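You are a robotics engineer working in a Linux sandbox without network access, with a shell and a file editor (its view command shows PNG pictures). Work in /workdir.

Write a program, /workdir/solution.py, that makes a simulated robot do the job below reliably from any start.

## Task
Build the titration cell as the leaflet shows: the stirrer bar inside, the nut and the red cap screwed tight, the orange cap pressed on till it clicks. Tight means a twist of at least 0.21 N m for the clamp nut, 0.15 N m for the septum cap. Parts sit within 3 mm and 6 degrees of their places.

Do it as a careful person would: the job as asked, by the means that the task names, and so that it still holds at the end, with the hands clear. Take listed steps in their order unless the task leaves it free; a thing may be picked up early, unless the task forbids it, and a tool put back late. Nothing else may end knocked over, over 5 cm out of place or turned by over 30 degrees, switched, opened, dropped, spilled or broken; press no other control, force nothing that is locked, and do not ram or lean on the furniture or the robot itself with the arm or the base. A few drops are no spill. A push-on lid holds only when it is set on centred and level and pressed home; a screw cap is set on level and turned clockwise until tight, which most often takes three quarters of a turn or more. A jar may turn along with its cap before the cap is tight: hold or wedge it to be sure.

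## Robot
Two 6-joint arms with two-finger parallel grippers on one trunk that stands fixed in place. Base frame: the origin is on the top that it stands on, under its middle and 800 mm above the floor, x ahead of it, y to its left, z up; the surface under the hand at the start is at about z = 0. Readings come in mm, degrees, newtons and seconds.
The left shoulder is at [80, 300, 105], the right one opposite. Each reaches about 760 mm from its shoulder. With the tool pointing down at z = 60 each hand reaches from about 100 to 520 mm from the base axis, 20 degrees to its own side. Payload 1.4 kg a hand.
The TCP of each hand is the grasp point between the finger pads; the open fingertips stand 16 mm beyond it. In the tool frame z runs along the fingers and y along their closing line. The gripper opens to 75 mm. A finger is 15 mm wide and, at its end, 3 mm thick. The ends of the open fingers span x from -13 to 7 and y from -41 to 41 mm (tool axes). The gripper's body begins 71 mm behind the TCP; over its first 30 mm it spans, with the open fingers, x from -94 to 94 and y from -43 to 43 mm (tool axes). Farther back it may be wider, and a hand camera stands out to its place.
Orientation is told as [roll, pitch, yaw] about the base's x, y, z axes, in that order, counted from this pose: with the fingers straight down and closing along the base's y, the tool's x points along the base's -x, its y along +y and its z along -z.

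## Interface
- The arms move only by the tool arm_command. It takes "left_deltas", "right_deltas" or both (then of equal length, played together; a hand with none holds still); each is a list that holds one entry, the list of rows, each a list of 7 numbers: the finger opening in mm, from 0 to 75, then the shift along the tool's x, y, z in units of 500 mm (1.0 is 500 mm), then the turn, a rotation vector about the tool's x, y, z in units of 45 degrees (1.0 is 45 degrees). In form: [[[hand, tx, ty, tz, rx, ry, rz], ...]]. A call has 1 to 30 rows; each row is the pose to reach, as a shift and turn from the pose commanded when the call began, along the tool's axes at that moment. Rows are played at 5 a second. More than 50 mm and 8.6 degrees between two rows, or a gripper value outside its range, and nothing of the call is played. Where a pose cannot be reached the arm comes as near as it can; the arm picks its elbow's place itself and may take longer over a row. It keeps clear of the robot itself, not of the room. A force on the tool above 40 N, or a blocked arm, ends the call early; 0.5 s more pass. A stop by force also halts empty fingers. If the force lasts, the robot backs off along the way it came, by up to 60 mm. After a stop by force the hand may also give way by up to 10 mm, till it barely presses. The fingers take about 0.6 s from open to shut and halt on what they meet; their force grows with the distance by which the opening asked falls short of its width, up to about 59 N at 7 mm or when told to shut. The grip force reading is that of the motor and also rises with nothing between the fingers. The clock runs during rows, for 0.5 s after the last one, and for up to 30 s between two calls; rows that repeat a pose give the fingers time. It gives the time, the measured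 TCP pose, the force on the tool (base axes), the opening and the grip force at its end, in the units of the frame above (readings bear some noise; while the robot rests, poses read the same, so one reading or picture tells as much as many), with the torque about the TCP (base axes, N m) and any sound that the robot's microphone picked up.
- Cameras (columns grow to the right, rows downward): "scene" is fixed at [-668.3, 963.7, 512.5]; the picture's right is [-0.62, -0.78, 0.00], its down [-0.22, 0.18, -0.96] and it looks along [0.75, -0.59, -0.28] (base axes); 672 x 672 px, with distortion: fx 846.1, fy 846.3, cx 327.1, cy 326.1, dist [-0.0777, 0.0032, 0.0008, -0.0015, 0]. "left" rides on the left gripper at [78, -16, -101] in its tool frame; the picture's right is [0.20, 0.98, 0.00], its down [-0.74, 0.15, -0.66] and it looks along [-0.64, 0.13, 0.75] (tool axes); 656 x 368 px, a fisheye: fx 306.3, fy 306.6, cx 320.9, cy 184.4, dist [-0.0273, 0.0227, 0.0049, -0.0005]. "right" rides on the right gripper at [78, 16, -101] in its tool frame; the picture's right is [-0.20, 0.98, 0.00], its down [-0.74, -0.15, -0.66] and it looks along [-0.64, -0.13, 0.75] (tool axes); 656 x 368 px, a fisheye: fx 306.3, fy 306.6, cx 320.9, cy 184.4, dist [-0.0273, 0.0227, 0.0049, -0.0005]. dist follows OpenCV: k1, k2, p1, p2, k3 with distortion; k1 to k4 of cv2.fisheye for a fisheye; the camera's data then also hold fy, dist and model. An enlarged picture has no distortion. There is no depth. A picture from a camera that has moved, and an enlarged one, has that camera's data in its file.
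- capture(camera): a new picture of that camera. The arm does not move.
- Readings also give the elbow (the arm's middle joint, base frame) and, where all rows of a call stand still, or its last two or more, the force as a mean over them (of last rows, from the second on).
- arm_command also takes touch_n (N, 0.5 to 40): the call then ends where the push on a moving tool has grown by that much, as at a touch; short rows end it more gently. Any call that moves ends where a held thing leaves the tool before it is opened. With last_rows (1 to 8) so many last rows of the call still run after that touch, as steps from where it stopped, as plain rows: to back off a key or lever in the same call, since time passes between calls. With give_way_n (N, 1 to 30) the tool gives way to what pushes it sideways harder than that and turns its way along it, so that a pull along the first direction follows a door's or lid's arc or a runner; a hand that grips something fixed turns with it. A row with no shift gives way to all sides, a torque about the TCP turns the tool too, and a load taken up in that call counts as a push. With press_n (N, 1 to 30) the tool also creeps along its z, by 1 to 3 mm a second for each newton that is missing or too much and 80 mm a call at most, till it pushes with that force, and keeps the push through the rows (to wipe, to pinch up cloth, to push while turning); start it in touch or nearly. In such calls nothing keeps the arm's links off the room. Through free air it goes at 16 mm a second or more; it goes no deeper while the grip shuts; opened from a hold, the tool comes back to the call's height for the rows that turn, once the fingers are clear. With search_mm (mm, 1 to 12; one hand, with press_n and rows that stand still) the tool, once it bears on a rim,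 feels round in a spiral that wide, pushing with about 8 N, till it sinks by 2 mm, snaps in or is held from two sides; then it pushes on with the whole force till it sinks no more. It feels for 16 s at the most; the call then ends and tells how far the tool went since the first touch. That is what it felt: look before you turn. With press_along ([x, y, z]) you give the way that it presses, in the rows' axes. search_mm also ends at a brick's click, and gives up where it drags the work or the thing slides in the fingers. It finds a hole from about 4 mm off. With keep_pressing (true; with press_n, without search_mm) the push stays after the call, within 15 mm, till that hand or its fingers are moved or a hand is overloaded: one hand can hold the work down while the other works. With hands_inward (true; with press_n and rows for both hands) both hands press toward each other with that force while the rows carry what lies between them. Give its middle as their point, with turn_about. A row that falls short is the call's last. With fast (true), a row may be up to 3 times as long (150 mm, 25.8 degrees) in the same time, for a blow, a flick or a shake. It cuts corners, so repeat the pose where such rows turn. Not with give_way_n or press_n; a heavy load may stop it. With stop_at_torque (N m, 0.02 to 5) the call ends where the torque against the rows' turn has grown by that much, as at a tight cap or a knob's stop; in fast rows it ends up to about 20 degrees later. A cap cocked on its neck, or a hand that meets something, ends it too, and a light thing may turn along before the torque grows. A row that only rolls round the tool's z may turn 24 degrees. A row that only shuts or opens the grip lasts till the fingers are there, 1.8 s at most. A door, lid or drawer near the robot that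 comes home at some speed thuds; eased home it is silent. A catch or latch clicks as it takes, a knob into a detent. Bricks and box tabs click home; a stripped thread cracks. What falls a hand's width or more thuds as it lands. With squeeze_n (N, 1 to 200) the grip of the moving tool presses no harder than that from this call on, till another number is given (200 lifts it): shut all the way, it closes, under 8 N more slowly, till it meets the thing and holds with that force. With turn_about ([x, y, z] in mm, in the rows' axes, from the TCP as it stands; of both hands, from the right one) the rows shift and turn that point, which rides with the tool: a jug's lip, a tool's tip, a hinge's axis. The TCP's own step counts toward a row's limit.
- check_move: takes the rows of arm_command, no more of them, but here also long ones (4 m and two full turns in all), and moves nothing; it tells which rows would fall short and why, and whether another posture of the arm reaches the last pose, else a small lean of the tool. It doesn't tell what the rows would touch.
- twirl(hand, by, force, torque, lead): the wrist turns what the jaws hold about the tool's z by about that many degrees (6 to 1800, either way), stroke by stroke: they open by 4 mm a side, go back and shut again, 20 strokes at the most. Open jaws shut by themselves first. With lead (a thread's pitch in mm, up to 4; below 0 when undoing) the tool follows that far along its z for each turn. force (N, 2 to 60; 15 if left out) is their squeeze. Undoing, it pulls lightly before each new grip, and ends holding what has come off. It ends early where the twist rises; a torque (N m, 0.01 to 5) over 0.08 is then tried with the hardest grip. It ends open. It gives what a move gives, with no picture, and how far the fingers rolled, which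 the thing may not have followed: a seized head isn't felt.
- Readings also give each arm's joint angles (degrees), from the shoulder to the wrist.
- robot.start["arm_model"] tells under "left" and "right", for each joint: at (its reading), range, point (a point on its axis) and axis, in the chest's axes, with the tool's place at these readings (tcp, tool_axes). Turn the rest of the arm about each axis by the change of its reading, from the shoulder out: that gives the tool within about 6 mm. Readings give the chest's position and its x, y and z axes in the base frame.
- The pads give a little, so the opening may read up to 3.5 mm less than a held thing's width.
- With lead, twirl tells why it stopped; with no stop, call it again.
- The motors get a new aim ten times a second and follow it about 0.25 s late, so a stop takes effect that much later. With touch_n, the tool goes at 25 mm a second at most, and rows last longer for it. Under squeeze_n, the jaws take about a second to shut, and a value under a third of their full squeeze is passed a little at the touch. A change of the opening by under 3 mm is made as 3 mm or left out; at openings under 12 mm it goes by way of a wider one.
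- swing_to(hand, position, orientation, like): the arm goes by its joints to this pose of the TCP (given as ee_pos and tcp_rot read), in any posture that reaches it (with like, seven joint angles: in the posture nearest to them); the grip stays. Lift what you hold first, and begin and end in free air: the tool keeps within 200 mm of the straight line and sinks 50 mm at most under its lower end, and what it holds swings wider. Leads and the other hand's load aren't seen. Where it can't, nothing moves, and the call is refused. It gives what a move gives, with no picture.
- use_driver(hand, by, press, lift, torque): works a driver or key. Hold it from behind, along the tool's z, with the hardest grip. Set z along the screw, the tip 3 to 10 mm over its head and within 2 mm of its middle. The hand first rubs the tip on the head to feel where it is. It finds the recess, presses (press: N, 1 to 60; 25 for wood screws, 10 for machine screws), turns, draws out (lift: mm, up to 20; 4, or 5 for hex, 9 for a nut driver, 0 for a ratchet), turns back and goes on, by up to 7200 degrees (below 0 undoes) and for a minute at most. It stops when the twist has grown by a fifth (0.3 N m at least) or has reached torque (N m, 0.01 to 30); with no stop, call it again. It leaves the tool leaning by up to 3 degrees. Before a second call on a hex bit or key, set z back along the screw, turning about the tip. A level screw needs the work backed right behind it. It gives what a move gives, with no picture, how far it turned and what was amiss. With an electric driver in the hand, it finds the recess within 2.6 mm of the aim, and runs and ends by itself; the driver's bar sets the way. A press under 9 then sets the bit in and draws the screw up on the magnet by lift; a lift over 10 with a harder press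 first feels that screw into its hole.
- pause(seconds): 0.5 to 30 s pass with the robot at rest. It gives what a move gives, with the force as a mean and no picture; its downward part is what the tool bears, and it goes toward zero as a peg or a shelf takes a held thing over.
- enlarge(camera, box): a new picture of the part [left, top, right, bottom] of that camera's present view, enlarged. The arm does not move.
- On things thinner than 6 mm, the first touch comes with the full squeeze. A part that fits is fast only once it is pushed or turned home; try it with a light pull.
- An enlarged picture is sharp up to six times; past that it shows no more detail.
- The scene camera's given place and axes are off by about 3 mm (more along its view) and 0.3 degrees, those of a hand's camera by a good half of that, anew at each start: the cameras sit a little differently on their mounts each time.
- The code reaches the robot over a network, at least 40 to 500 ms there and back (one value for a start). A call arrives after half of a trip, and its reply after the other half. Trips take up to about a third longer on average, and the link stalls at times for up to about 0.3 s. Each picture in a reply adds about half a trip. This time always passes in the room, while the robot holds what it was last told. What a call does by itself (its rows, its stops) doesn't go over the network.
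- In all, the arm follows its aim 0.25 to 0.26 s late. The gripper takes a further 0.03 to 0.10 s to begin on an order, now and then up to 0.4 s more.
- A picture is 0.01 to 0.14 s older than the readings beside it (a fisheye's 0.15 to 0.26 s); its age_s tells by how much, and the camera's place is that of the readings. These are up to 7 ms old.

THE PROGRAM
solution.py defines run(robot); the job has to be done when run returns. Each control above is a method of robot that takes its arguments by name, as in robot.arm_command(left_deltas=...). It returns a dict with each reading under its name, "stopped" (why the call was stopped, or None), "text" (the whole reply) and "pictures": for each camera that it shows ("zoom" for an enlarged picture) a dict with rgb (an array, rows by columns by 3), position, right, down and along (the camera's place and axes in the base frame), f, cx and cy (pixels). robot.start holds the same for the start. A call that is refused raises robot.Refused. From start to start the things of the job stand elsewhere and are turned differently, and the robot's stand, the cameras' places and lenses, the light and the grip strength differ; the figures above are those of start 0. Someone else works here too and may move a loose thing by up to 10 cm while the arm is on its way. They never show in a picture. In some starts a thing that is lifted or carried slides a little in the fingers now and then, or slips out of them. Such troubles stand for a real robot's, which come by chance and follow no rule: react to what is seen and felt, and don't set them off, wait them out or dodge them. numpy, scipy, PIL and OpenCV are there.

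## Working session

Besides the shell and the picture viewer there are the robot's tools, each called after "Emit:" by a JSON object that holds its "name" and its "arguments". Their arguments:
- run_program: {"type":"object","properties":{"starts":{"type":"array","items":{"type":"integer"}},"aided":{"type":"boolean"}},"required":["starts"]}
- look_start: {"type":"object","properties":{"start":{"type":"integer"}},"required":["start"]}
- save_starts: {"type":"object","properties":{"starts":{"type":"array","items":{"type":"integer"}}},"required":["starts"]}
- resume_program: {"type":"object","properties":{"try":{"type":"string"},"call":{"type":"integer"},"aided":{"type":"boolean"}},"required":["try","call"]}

Start 0 reads:
clock: 0.0
left_ee_pos: [396.9, 295.6, 114.9]
left_tcp_rot: [-0.4, 0.9, 0.0]
left_wrist_force: [0.0, 0.2, 0.0]
left_torque: [0.01, 0.03, 0.0]
left_opening: 75.1
left_finger_force: 0.0
left_joint angles: [0.5, 25.3, 0.0, 76.1, 79.5, 89.6, 0.5]
left_elbow: [193.1, 299.0, 344.0]
right_ee_pos: [397.3, -296.1, 120.3]
right_tcp_rot: [0.3, 1.7, 0.0]
right_wrist_force: [0.0, 0.7, 0.5]
right_torque: [0.01, -0.03, 0.01]
right_opening: 75.1
right_finger_force: 0.1
right_joint angles: [0.4, 26.2, 0.0, 73.6, 81.8, 89.7, 0.4]
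right_elbow: [196.0, -298.8, 342.0]
chest position: [0.1, 0.1, 105.2]
chest axes: [[1.0, 0.0, 0.0], [0.0, 1.0, 0.0], [0.0, 0.0, 1.0]]
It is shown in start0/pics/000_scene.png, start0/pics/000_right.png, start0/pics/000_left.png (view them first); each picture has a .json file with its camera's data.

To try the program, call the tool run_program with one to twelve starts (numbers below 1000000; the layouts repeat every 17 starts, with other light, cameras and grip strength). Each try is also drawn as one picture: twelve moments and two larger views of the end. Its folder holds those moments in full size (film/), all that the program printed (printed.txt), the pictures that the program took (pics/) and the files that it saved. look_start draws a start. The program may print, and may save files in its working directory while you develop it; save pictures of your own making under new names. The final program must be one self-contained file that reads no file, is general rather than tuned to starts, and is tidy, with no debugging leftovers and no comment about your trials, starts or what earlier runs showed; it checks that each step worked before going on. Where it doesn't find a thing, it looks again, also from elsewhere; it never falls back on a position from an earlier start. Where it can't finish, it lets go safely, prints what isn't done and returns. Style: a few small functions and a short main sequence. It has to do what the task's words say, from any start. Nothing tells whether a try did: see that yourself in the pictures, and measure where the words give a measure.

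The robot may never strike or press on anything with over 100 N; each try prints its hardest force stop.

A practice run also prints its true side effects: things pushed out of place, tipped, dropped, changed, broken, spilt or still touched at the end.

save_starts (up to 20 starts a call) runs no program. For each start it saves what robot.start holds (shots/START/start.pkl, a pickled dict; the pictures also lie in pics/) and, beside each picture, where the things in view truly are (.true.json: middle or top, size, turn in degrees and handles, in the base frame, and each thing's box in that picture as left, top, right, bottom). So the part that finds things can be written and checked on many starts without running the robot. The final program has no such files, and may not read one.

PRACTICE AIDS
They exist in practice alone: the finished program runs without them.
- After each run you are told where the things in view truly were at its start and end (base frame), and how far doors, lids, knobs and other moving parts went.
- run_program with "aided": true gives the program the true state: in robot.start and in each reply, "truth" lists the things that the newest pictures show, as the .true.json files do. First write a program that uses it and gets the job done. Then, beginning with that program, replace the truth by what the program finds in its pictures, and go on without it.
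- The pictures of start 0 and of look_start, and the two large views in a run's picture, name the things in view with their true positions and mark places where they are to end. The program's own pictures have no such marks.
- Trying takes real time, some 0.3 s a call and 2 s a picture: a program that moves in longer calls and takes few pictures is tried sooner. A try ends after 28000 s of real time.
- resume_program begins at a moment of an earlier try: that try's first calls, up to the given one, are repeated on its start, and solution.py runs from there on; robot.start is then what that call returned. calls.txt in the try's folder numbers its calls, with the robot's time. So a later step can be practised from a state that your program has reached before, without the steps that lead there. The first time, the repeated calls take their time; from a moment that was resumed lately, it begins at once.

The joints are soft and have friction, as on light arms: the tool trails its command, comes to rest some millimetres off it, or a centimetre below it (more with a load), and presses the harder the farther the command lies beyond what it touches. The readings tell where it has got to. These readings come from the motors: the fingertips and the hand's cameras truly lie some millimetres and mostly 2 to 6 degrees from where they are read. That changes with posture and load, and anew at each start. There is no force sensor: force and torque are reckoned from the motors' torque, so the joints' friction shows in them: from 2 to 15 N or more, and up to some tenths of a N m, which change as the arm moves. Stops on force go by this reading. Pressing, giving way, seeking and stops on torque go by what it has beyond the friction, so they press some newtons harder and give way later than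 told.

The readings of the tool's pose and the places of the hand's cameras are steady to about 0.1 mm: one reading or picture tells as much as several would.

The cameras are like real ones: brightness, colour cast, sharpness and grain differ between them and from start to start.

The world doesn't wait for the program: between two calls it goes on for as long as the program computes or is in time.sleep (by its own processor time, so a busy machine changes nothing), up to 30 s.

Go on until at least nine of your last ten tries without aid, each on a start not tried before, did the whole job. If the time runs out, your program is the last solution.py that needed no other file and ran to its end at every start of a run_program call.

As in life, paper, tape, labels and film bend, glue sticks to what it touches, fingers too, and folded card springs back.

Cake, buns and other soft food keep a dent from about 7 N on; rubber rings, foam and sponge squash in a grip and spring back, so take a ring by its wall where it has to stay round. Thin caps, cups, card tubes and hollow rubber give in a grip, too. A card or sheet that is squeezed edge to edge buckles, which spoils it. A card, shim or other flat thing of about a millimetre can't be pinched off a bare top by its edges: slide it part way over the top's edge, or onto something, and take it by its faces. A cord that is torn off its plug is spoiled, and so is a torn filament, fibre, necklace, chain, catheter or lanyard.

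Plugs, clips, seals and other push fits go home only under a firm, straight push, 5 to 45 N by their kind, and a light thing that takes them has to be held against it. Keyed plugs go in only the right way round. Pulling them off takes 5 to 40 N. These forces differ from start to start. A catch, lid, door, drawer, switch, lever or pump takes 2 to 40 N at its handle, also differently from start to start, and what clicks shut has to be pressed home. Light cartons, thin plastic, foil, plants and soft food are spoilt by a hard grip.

```bash
cd /workdir; ls -laR . | head -50; cat start0/pics/*.json; nproc; free -g; python3 -c "import cv2, scipy, numpy; print(cv2.__version__, scipy.__version__, numpy.__version__)"
```

```text
.:
total 16
drwxr-xr-x  4 agent agent 4096 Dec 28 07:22 .
drwxr-xr-x 22 root  root  4096 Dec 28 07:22 ..
drwxr-xr-x  2 agent agent 4096 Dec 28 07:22 pics
drwxr-xr-x  3 agent agent 4096 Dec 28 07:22 start0

./pics:
total 8
drwxr-xr-x 2 agent agent 4096 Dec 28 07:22 .
drwxr-xr-x 4 agent agent 4096 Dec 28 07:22 ..

./start0:
total 12
drwxr-xr-x 3 agent agent 4096 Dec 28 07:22 .
drwxr-xr-x 4 agent agent 4096 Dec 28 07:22 ..
drwxr-xr-x 2 agent agent 4096 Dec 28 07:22 pics

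./start0/pics:
total 1240
drwxr-xr-x 2 agent agent   4096 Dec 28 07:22 .
drwxr-xr-x 3 agent agent   4096 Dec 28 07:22 ..
-rw-r--r-- 1 agent agent    272 Jan  1  1970 000_left.json
-rw-r--r-- 1 agent agent 336438 Jan  1  1970 000_left.png
-rw-r--r-- 1 agent agent    274 Jan  1  1970 000_right.json
-rw-r--r-- 1 agent agent 325522 Jan  1  1970 000_right.png
-rw-r--r-- 1 agent agent    275 Jan  1  1970 000_scene.json
-rw-r--r-- 1 agent agent 581492 Jan  1  1970 000_scene.png
{"position": [321.4, 279.5, 217.1], "right": [-0.2046, 0.9788, -0.0031], "down": [0.7486, 0.1584, 0.6438], "along": [0.6307, 0.1294, -0.7651], "f": 306.3, "cx": 320.9, "cy": 184.4, "fy": 306.6, "dist": [-0.0273, 0.0227, 0.0049, -0.0005], "model": "fisheye", "age_s": 0.23}{"position": [323.9, -279.6, 223.3], "right": [0.2013, 0.9795, 0.0001], "down": [0.7577, -0.1557, 0.6337], "along": [0.6207, -0.1275, -0.7736], "f": 306.3, "cx": 320.9, "cy": 184.4, "fy": 306.6, "dist": [-0.0273, 0.0227, 0.0049, -0.0005], "model": "fisheye", "age_s": 0.202}{"position": [-668.3, 963.7, 512.5], "right": [-0.6197, -0.7849, 0.0], "down": [-0.2234, 0.1764, -0.9586], "along": [0.7524, -0.594, -0.2846], "f": 846.1, "cx": 327.1, "cy": 326.1, "fy": 846.3, "dist": [-0.0777, 0.0032, 0.0008, -0.0015, 0], "model": "radial", "age_s": 0.039}2
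               total        used        free      shared  buff/cache   available
Mem:               3           0           3           0           0           3
Swap:              0           0           0
4.12.0 1.16.1 2.3.5
```

View /workdir/start0/pics/000_scene.png

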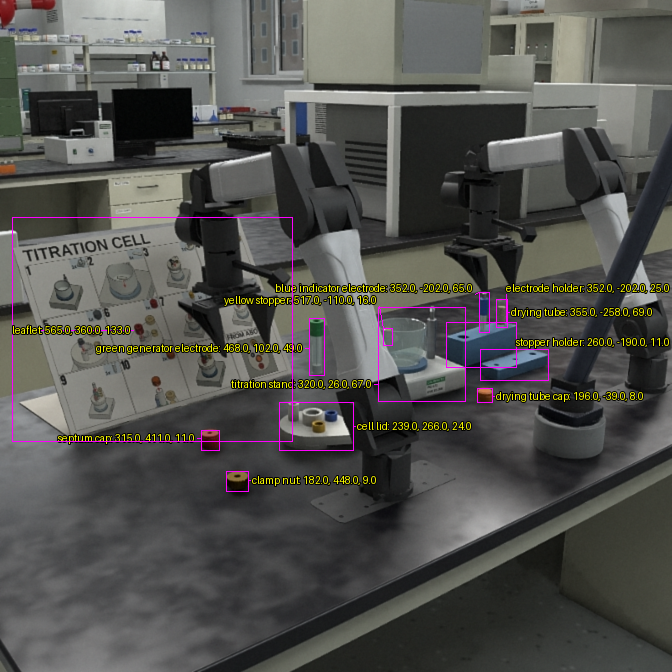

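View /workdir/start0/pics/000_right.png

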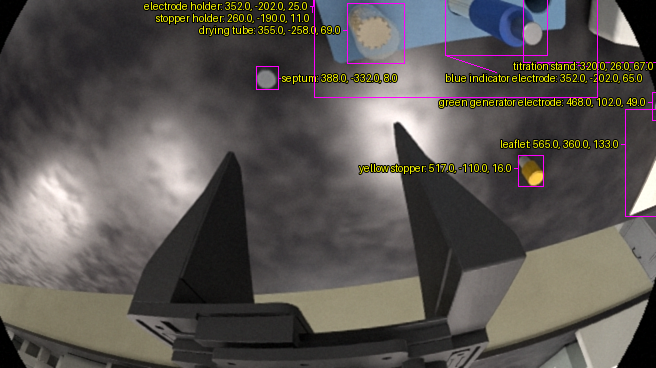

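View /workdir/start0/pics/000_left.png

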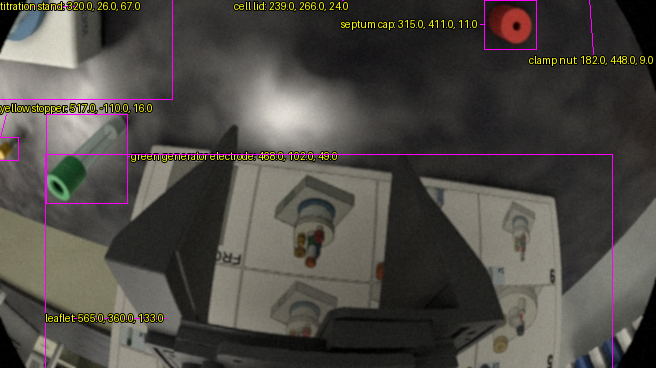

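Emit:
{"name": "save_starts", "arguments": {"starts": [0,1,2,3,4,5,6,7,8,9,10,11,12,13,14,15,16]}}

```text
shots/0: start.pkl, pics/000_scene.true.json, pics/000_right.true.json, pics/000_left.true.json
shots/1: start.pkl, pics/000_scene.true.json, pics/000_right.true.json, pics/000_left.true.json
shots/2: start.pkl, pics/000_scene.true.json, pics/000_right.true.json, pics/000_left.true.json
shots/3: start.pkl, pics/000_scene.true.json, pics/000_right.true.json, pics/000_left.true.json
shots/4: start.pkl, pics/000_scene.true.json, pics/000_right.true.json, pics/000_left.true.json
shots/5: start.pkl, pics/000_scene.true.json, pics/000_right.true.json, pics/000_left.true.json
shots/6: start.pkl, pics/000_scene.true.json, pics/000_right.true.json, pics/000_left.true.json
shots/7: start.pkl, pics/000_scene.true.json, pics/000_right.true.json, pics/000_left.true.json
shots/8: start.pkl, pics/000_scene.true.json, pics/000_right.true.json, pics/000_left.true.json
shots/9: start.pkl, pics/000_scene.true.json, pics/000_right.true.json, pics/000_left.true.json
shots/10: start.pkl, pics/000_scene.true.json, pics/000_right.true.json, pics/000_left.true.json
shots/11: start.pkl, pics/000_scene.true.json, pics/000_right.true.json, pics/000_left.true.json
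shots/12: start.pkl, pics/000_scene.true.json, pics/000_right.true.json, pics/000_left.true.json
shots/13: start.pkl, pics/000_scene.true.json, pics/000_right.true.json, pics/000_left.true.json
shots/14: start.pkl, pics/000_scene.true.json, pics/000_right.true.json, pics/000_left.true.json
shots/15: start.pkl, pics/000_scene.true.json, pics/000_right.true.json, pics/000_left.true.json
shots/16: start.pkl, pics/000_scene.true.json, pics/000_right.true.json, pics/000_left.true.json
```

```bash
cd /workdir; ls shots/0 shots/0/pics; for f in shots/0/pics/*.true.json; do echo $f; cat $f; echo; done; python3 -c "
import pickle
d=pickle.load(open('shots/0/start.pkl','rb'))
for k,v in d.items():
    if k=='pictures':
        for c,p in v.items(): print(c,{a:(b.shape if a=='rgb' else b) for a,b in p.items()})
    else: print(k,':',v)
"
```

```text
shots/0:
pics
start.pkl

shots/0/pics:
000_left.json
000_left.png
000_left.true.json
000_right.json
000_right.png
000_right.true.json
000_scene.json
000_scene.png
000_scene.true.json
shots/0/pics/000_left.true.json
{"time_s": 0.0, "things": [{"name": "titration stand", "centre": [320.0, 26.0, 67.0], "size": [140.0, 156.0, 134.0], "yaw": 175.0, "tilt": 0, "foot_top_z": [0.0, 134.0], "box": [-24, -148, 172, 99]}, {"name": "cell lid", "centre": [239.0, 266.0, 24.0], "size": [98.0, 130.0, 47.0], "yaw": 118.0, "tilt": 0, "foot_top_z": [0.0, 47.0], "box": [234, -164, 452, -40]}, {"name": "septum", "centre": [388.0, -332.0, 8.0], "size": [15.0, 15.0, 16.0], "yaw": -74.0, "tilt": 0, "foot_top_z": [0.0, 16.0]}, {"name": "yellow stopper", "centre": [517.0, -110.0, 16.0], "size": [18.0, 18.0, 32.0], "yaw": -107.0, "tilt": 0, "foot_top_z": [0.0, 32.0], "box": [-5, 137, 18, 160]}, {"name": "blue indicator electrode", "centre": [352.0, -202.0, 65.0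], "size": [17.0, 17.0, 118.0], "yaw": -87.0, "tilt": 0, "foot_top_z": [6.0, 124.0]}, {"name": "green generator electrode", "centre": [468.0, 102.0, 49.0], "size": [26.0, 26.0, 98.0], "yaw": -169.0, "tilt": 0, "foot_top_z": [0.0, 98.0], "box": [46, 114, 127, 203]}, {"name": "drying tube", "centre": [355.0, -258.0, 69.0], "size": [19.0, 19.0, 63.0], "yaw": -87.0, "tilt": 0, "foot_top_z": [37.0, 100.0]}, {"name": "clamp nut", "centre": [182.0, 448.0, 9.0], "size": [28.0, 28.0, 17.0], "yaw": 175.0, "tilt": 0, "foot_top_z": [0.0, 17.0], "box": [583, -104, 604, -88]}, {"name": "septum cap", "centre": [315.0, 411.0, 11.0], "size": [25.0, 25.0, 21.0], "yaw": 129.0, "tilt": 0, "foot_top_z": [0.0, 21.0], "box": [484, 0, 536, 49]}, {"name": "drying tube cap", "centre": [196.0, -39.0, 8.0], "size": [25.0, 25.0, 16.0], "yaw": -54.0, "tilt": 0, "foot_top_z": [0.0, 16.0]}, {"name": "electrode holder", "centre": [352.0, -202.0, 25.0], "size": [157.0, 44.0, 50.0], "yaw": -87.0, "tilt": 0, "foot_top_z": [0.0, 50.0]}, {"name": "leaflet", "centre": [565.0, 360.0, 133.0], "size": [420.0, 193.0, 265.0], "yaw": -86.0, "tilt": 0, "foot_top_z": [0.0, 265.0], "box": [45, 154, 612, 477]}, {"name": "stopper holder", "centre": [260.0, -190.0, 11.0], "size": [137.0, 44.0, 21.0], "yaw": -90.0, "tilt": 0, "foot_top_z": [0.0, 21.0]}]}
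shots/0/pics/000_right.true.json
{"time_s": 0.0, "things": [{"name": "titration stand", "centre": [320.0, 26.0, 67.0], "size": [140.0, 156.0, 134.0], "yaw": 175.0, "tilt": 0, "foot_top_z": [0.0, 134.0], "box": [523, -131, 659, 62]}, {"name": "cell lid", "centre": [239.0, 266.0, 24.0], "size": [98.0, 130.0, 47.0], "yaw": 118.0, "tilt": 0, "foot_top_z": [0.0, 47.0]}, {"name": "septum", "centre": [388.0, -332.0, 8.0], "size": [15.0, 15.0, 16.0], "yaw": -74.0, "tilt": 0, "foot_top_z": [0.0, 16.0], "box": [256, 66, 278, 89]}, {"name": "yellow stopper", "centre": [517.0, -110.0, 16.0], "size": [18.0, 18.0, 32.0], "yaw": -107.0, "tilt": 0, "foot_top_z": [0.0, 32.0], "box": [518, 155, 543, 186]}, {"name": "blue indicator electrode", "centre": [352.0, -202.0, 65.0], "size": [17.0, 17.0, 118.0], "yaw": -87.0, "tilt": 0, "foot_top_z": [6.0, 124.0], "box": [445, -12, 547, 55]}, {"name": "green generator electrode", "centre": [468.0, 102.0, 49.0], "size": [26.0, 26.0, 98.0], "yaw": -169.0, "tilt": 0, "foot_top_z": [0.0, 98.0], "box": [652, 92, 669, 120]}, {"name": "drying tube", "centre": [355.0, -258.0, 69.0], "size": [19.0, 19.0, 63.0], "yaw": -87.0, "tilt": 0, "foot_top_z": [37.0, 100.0], "box": [347, 3, 404, 63]}, {"name": "clamp nut", "centre": [182.0, 448.0, 9.0], "size": [28.0, 28.0, 17.0], "yaw": 175.0, "tilt": 0, "foot_top_z": [0.0, 17.0]}, {"name": "septum cap", "centre": [315.0, 411.0, 11.0], "size": [25.0, 25.0, 21.0], "yaw": 129.0, "tilt": 0, "foot_top_z": [0.0, 21.0]}, {"name": "drying tube cap", "centre": [196.0, -39.0, 8.0], "size": [25.0, 25.0, 16.0], "yaw": -54.0, "tilt": 0, "foot_top_z": [0.0, 16.0]}, {"name": "electrode holder", "centre": [352.0, -202.0, 25.0], "size": [157.0, 44.0, 50.0], "yaw": -87.0, "tilt": 0, "foot_top_z": [0.0, 50.0], "box": [314, -85, 597,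 97]}, {"name": "leaflet", "centre": [565.0, 360.0, 133.0], "size": [420.0, 193.0, 265.0], "yaw": -86.0, "tilt": 0, "foot_top_z": [0.0, 265.0], "box": [625, 109, 672, 216]}, {"name": "stopper holder", "centre": [260.0, -190.0, 11.0], "size": [137.0, 44.0, 21.0], "yaw": -90.0, "tilt": 0, "foot_top_z": [0.0, 21.0], "box": [316, -167, 578, -35]}]}
shots/0/pics/000_scene.true.json
{"time_s": 0.0, "things": [{"name": "titration stand", "centre": [320.0, 26.0, 67.0], "size": [140.0, 156.0, 134.0], "yaw": 175.0, "tilt": 0, "foot_top_z": [0.0, 134.0], "box": [378, 307, 465, 401]}, {"name": "cell lid", "centre": [239.0, 266.0, 24.0], "size": [98.0, 130.0, 47.0], "yaw": 118.0, "tilt": 0, "foot_top_z": [0.0, 47.0], "box": [279, 402, 353, 450]}, {"name": "septum", "centre": [388.0, -332.0, 8.0], "size": [15.0, 15.0, 16.0], "yaw": -74.0, "tilt": 0, "foot_top_z": [0.0, 16.0]}, {"name": "yellow stopper", "centre": [517.0, -110.0, 16.0], "size": [18.0, 18.0, 32.0], "yaw": -107.0, "tilt": 0, "foot_top_z": [0.0, 32.0], "box": [383, 328, 392, 345]}, {"name": "blue indicator electrode", "centre": [352.0, -202.0, 65.0], "size": [17.0, 17.0, 118.0], "yaw": -87.0, "tilt": 0, "foot_top_z": [6.0, 124.0], "box": [479, 292, 489, 332]}, {"name": "green generator electrode", "centre": [468.0, 102.0, 49.0], "size": [26.0, 26.0, 98.0], "yaw": -169.0, "tilt": 0, "foot_top_z": [0.0, 98.0], "box": [309, 318, 324, 375]}, {"name": "drying tube", "centre": [355.0, -258.0, 69.0], "size": [19.0, 19.0, 63.0], "yaw": -87.0, "tilt": 0, "foot_top_z": [37.0, 100.0], "box": [496, 299, 507, 327]}, {"name": "clamp nut", "centre": [182.0, 448.0, 9.0], "size": [28.0, 28.0, 17.0], "yaw": 175.0, "tilt": 0, "foot_top_z": [0.0, 17.0], "box": [226, 471, 248, 491]}, {"name": "septum cap", "centre": [315.0, 411.0, 11.0], "size":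 [25.0, 25.0, 21.0], "yaw": 129.0, "tilt": 0, "foot_top_z": [0.0, 21.0], "box": [201, 430, 219, 450]}, {"name": "drying tube cap", "centre": [196.0, -39.0, 8.0], "size": [25.0, 25.0, 16.0], "yaw": -54.0, "tilt": 0, "foot_top_z": [0.0, 16.0], "box": [477, 388, 492, 402]}, {"name": "electrode holder", "centre": [352.0, -202.0, 25.0], "size": [157.0, 44.0, 50.0], "yaw": -87.0, "tilt": 0, "foot_top_z": [0.0, 50.0], "box": [446, 322, 516, 367]}, {"name": "leaflet", "centre": [565.0, 360.0, 133.0], "size": [420.0, 193.0, 265.0], "yaw": -86.0, "tilt": 0, "foot_top_z": [0.0, 265.0], "box": [12, 217, 292, 441]}, {"name": "stopper holder", "centre": [260.0, -190.0, 11.0], "size": [137.0, 44.0, 21.0], "yaw": -90.0, "tilt": 0, "foot_top_z": [0.0, 21.0], "box": [480, 349, 548, 380]}]}
stopped : None
text : clock: 0.0
left_ee_pos: [396.9, 295.6, 114.9]
left_tcp_rot: [-0.4, 0.9, 0.0]
left_wrist_force: [0.0, 0.2, 0.0]
left_torque: [0.01, 0.03, 0.0]
left_opening: 75.1
left_finger_force: 0.0
left_joint angles: [0.5, 25.3, 0.0, 76.1, 79.5, 89.6, 0.5]
left_elbow: [193.1, 299.0, 344.0]
right_ee_pos: [397.3, -296.1, 120.3]
right_tcp_rot: [0.3, 1.7, 0.0]
right_wrist_force: [0.0, 0.7, 0.5]
right_torque: [0.01, -0.03, 0.01]
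right_opening: 75.1
right_finger_force: 0.1
right_joint angles: [0.4, 26.2, 0.0, 73.6, 81.8, 89.7, 0.4]
right_elbow: [196.0, -298.8, 342.0]
chest position: [0.1, 0.1, 105.2]
chest axes: [[1.0, 0.0, 0.0], [0.0, 1.0, 0.0], [0.0, 0.0, 1.0]]
clock : 0.0
left_ee_pos : [396.9, 295.6, 114.9]
left_tcp_rot : [-0.4, 0.9, 0.0]
left_wrist_force : [0.0, 0.2, 0.0]
left_torque : [0.01, 0.03, 0.0]
left_opening : 75.1
left_finger_force : 0.0
left_joint angles : [0.5, 25.3, 0.0, 76.1, 79.5, 89.6, 0.5]
left_elbow : [193.1, 299.0, 344.0]
right_ee_pos : [397.3, -296.1, 120.3]
right_tcp_rot : [0.3, 1.7, 0.0]
right_wrist_force : [0.0, 0.7, 0.5]
right_torque : [0.01, -0.03, 0.01]
right_opening : 75.1
right_finger_force : 0.1
right_joint angles : [0.4, 26.2, 0.0, 73.6, 81.8, 89.7, 0.4]
right_elbow : [196.0, -298.8, 342.0]
chest position : [0.1, 0.1, 105.2]
chest axes : [[1.0, 0.0, 0.0], [0.0, 1.0, 0.0], [0.0, 0.0, 1.0]]
scene {'position': array([-668.3,  963.7,  512.5]), 'right': array([-0.6197, -0.7849,  0.    ]), 'down': array([-0.2234,  0.1764, -0.9586]), 'along': array([ 0.7524, -0.594 , -0.2846]), 'f': 846.1, 'cx': 327.1, 'cy': 326.1, 'fy': 846.3, 'dist': array([-0.0777,  0.0032,  0.0008, -0.0015,  0.    ]), 'model': 'radial', 'age_s': 0.039, 'rgb': (672, 672, 3)}
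right {'position': array([ 323.9, -279.6,  223.3]), 'right': array([2.013e-01, 9.795e-01, 1.000e-04]), 'down': array([ 0.7577, -0.1557,  0.6337]), 'along': array([ 0.6207, -0.1275, -0.7736]), 'f': 306.3, 'cx': 320.9, 'cy': 184.4, 'fy': 306.6, 'dist': array([-0.0273,  0.0227,  0.0049, -0.0005]), 'model': 'fisheye', 'age_s': 0.202, 'rgb': (368, 656, 3)}
left {'position': array([321.4, 279.5, 217.1]), 'right': array([-0.2046,  0.9788, -0.0031]), 'down': array([0.7486, 0.1584, 0.6438]), 'along': array([ 0.6307,  0.1294, -0.7651]), 'f': 306.3, 'cx': 320.9, 'cy': 184.4, 'fy': 306.6, 'dist': array([-0.0273,  0.0227,  0.0049, -0.0005]), 'model': 'fisheye', 'age_s': 0.23, 'rgb': (368, 656, 3)}
arm_model : {'left': {'at': [0.46, 25.25, 0.0, 76.09, 79.52, 89.6, 0.51], 'range': [[-148.0, 173.0], [-88.0, 118.0], [0.0, 0.0], [2.0, 175.0], [-88.0, 88.0], [2.0, 178.0], [-118.0, 118.0]], 'point': [[60.0, 300.0, -40.9], [80.0, 299.8, 0.0], [80.0, 299.8, 0.0], [192.6, 298.9, 238.8], [444.6, 296.9, 249.4], [483.0, 296.6, 174.9], [443.0, 296.7, 140.2]], 'axis': [[0.0, 0.0, -1.0], [0.0081, 1.0, 0.0], [0.0, 0.0, 0.0], [0.0081, 1.0, 0.0], [0.0081, 1.0, 0.0], [0.9999, -0.0081, -0.015], [0.0151, 0.0068, 0.9999]], 'slides': [False, False, False, False, False, False, False], 'tcp': [397.0, 295.7, 9.8], 'tool_axes': [[-0.9999, -0.0008, 0.0151], [-0.0009, 1.0, -0.0068], [-0.0151, -0.0068, -0.9999]]}, 'right': {'at': [0.44, 26.17, 0.0, 73.64, 81.84, 89.66, 0.4], 'range': [[-148.0, 173.0], [-88.0, 118.0], [0.0, 0.0], [2.0, 175.0], [-88.0, 88.0], [2.0, 178.0], [-118.0, 118.0]], 'point': [[60.0, -300.0, -40.9], [80.0, -299.8, 0.0], [80.0, -299.8, 0.0], [196.4, -298.9, 237.0], [448.1, -297.0, 254.3], [485.4, -296.7, 179.2], [444.9, -296.8, 145.1]], 'axis': [[0.0, 0.0, 1.0], [-0.0077, 1.0, 0.0], [0.0, 0.0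, 0.0], [-0.0077, 1.0, 0.0], [-0.0077, 1.0, 0.0], [-0.9996, -0.0077, 0.0288], [-0.0288, 0.0057, -0.9996]], 'slides': [False, False, False, False, False, False, False], 'tcp': [397.2, -296.1, 15.4], 'tool_axes': [[-0.9996, -0.0006, 0.0288], [-0.0005, 1.0, 0.0057], [-0.0288, 0.0057, -0.9996]]}}
```

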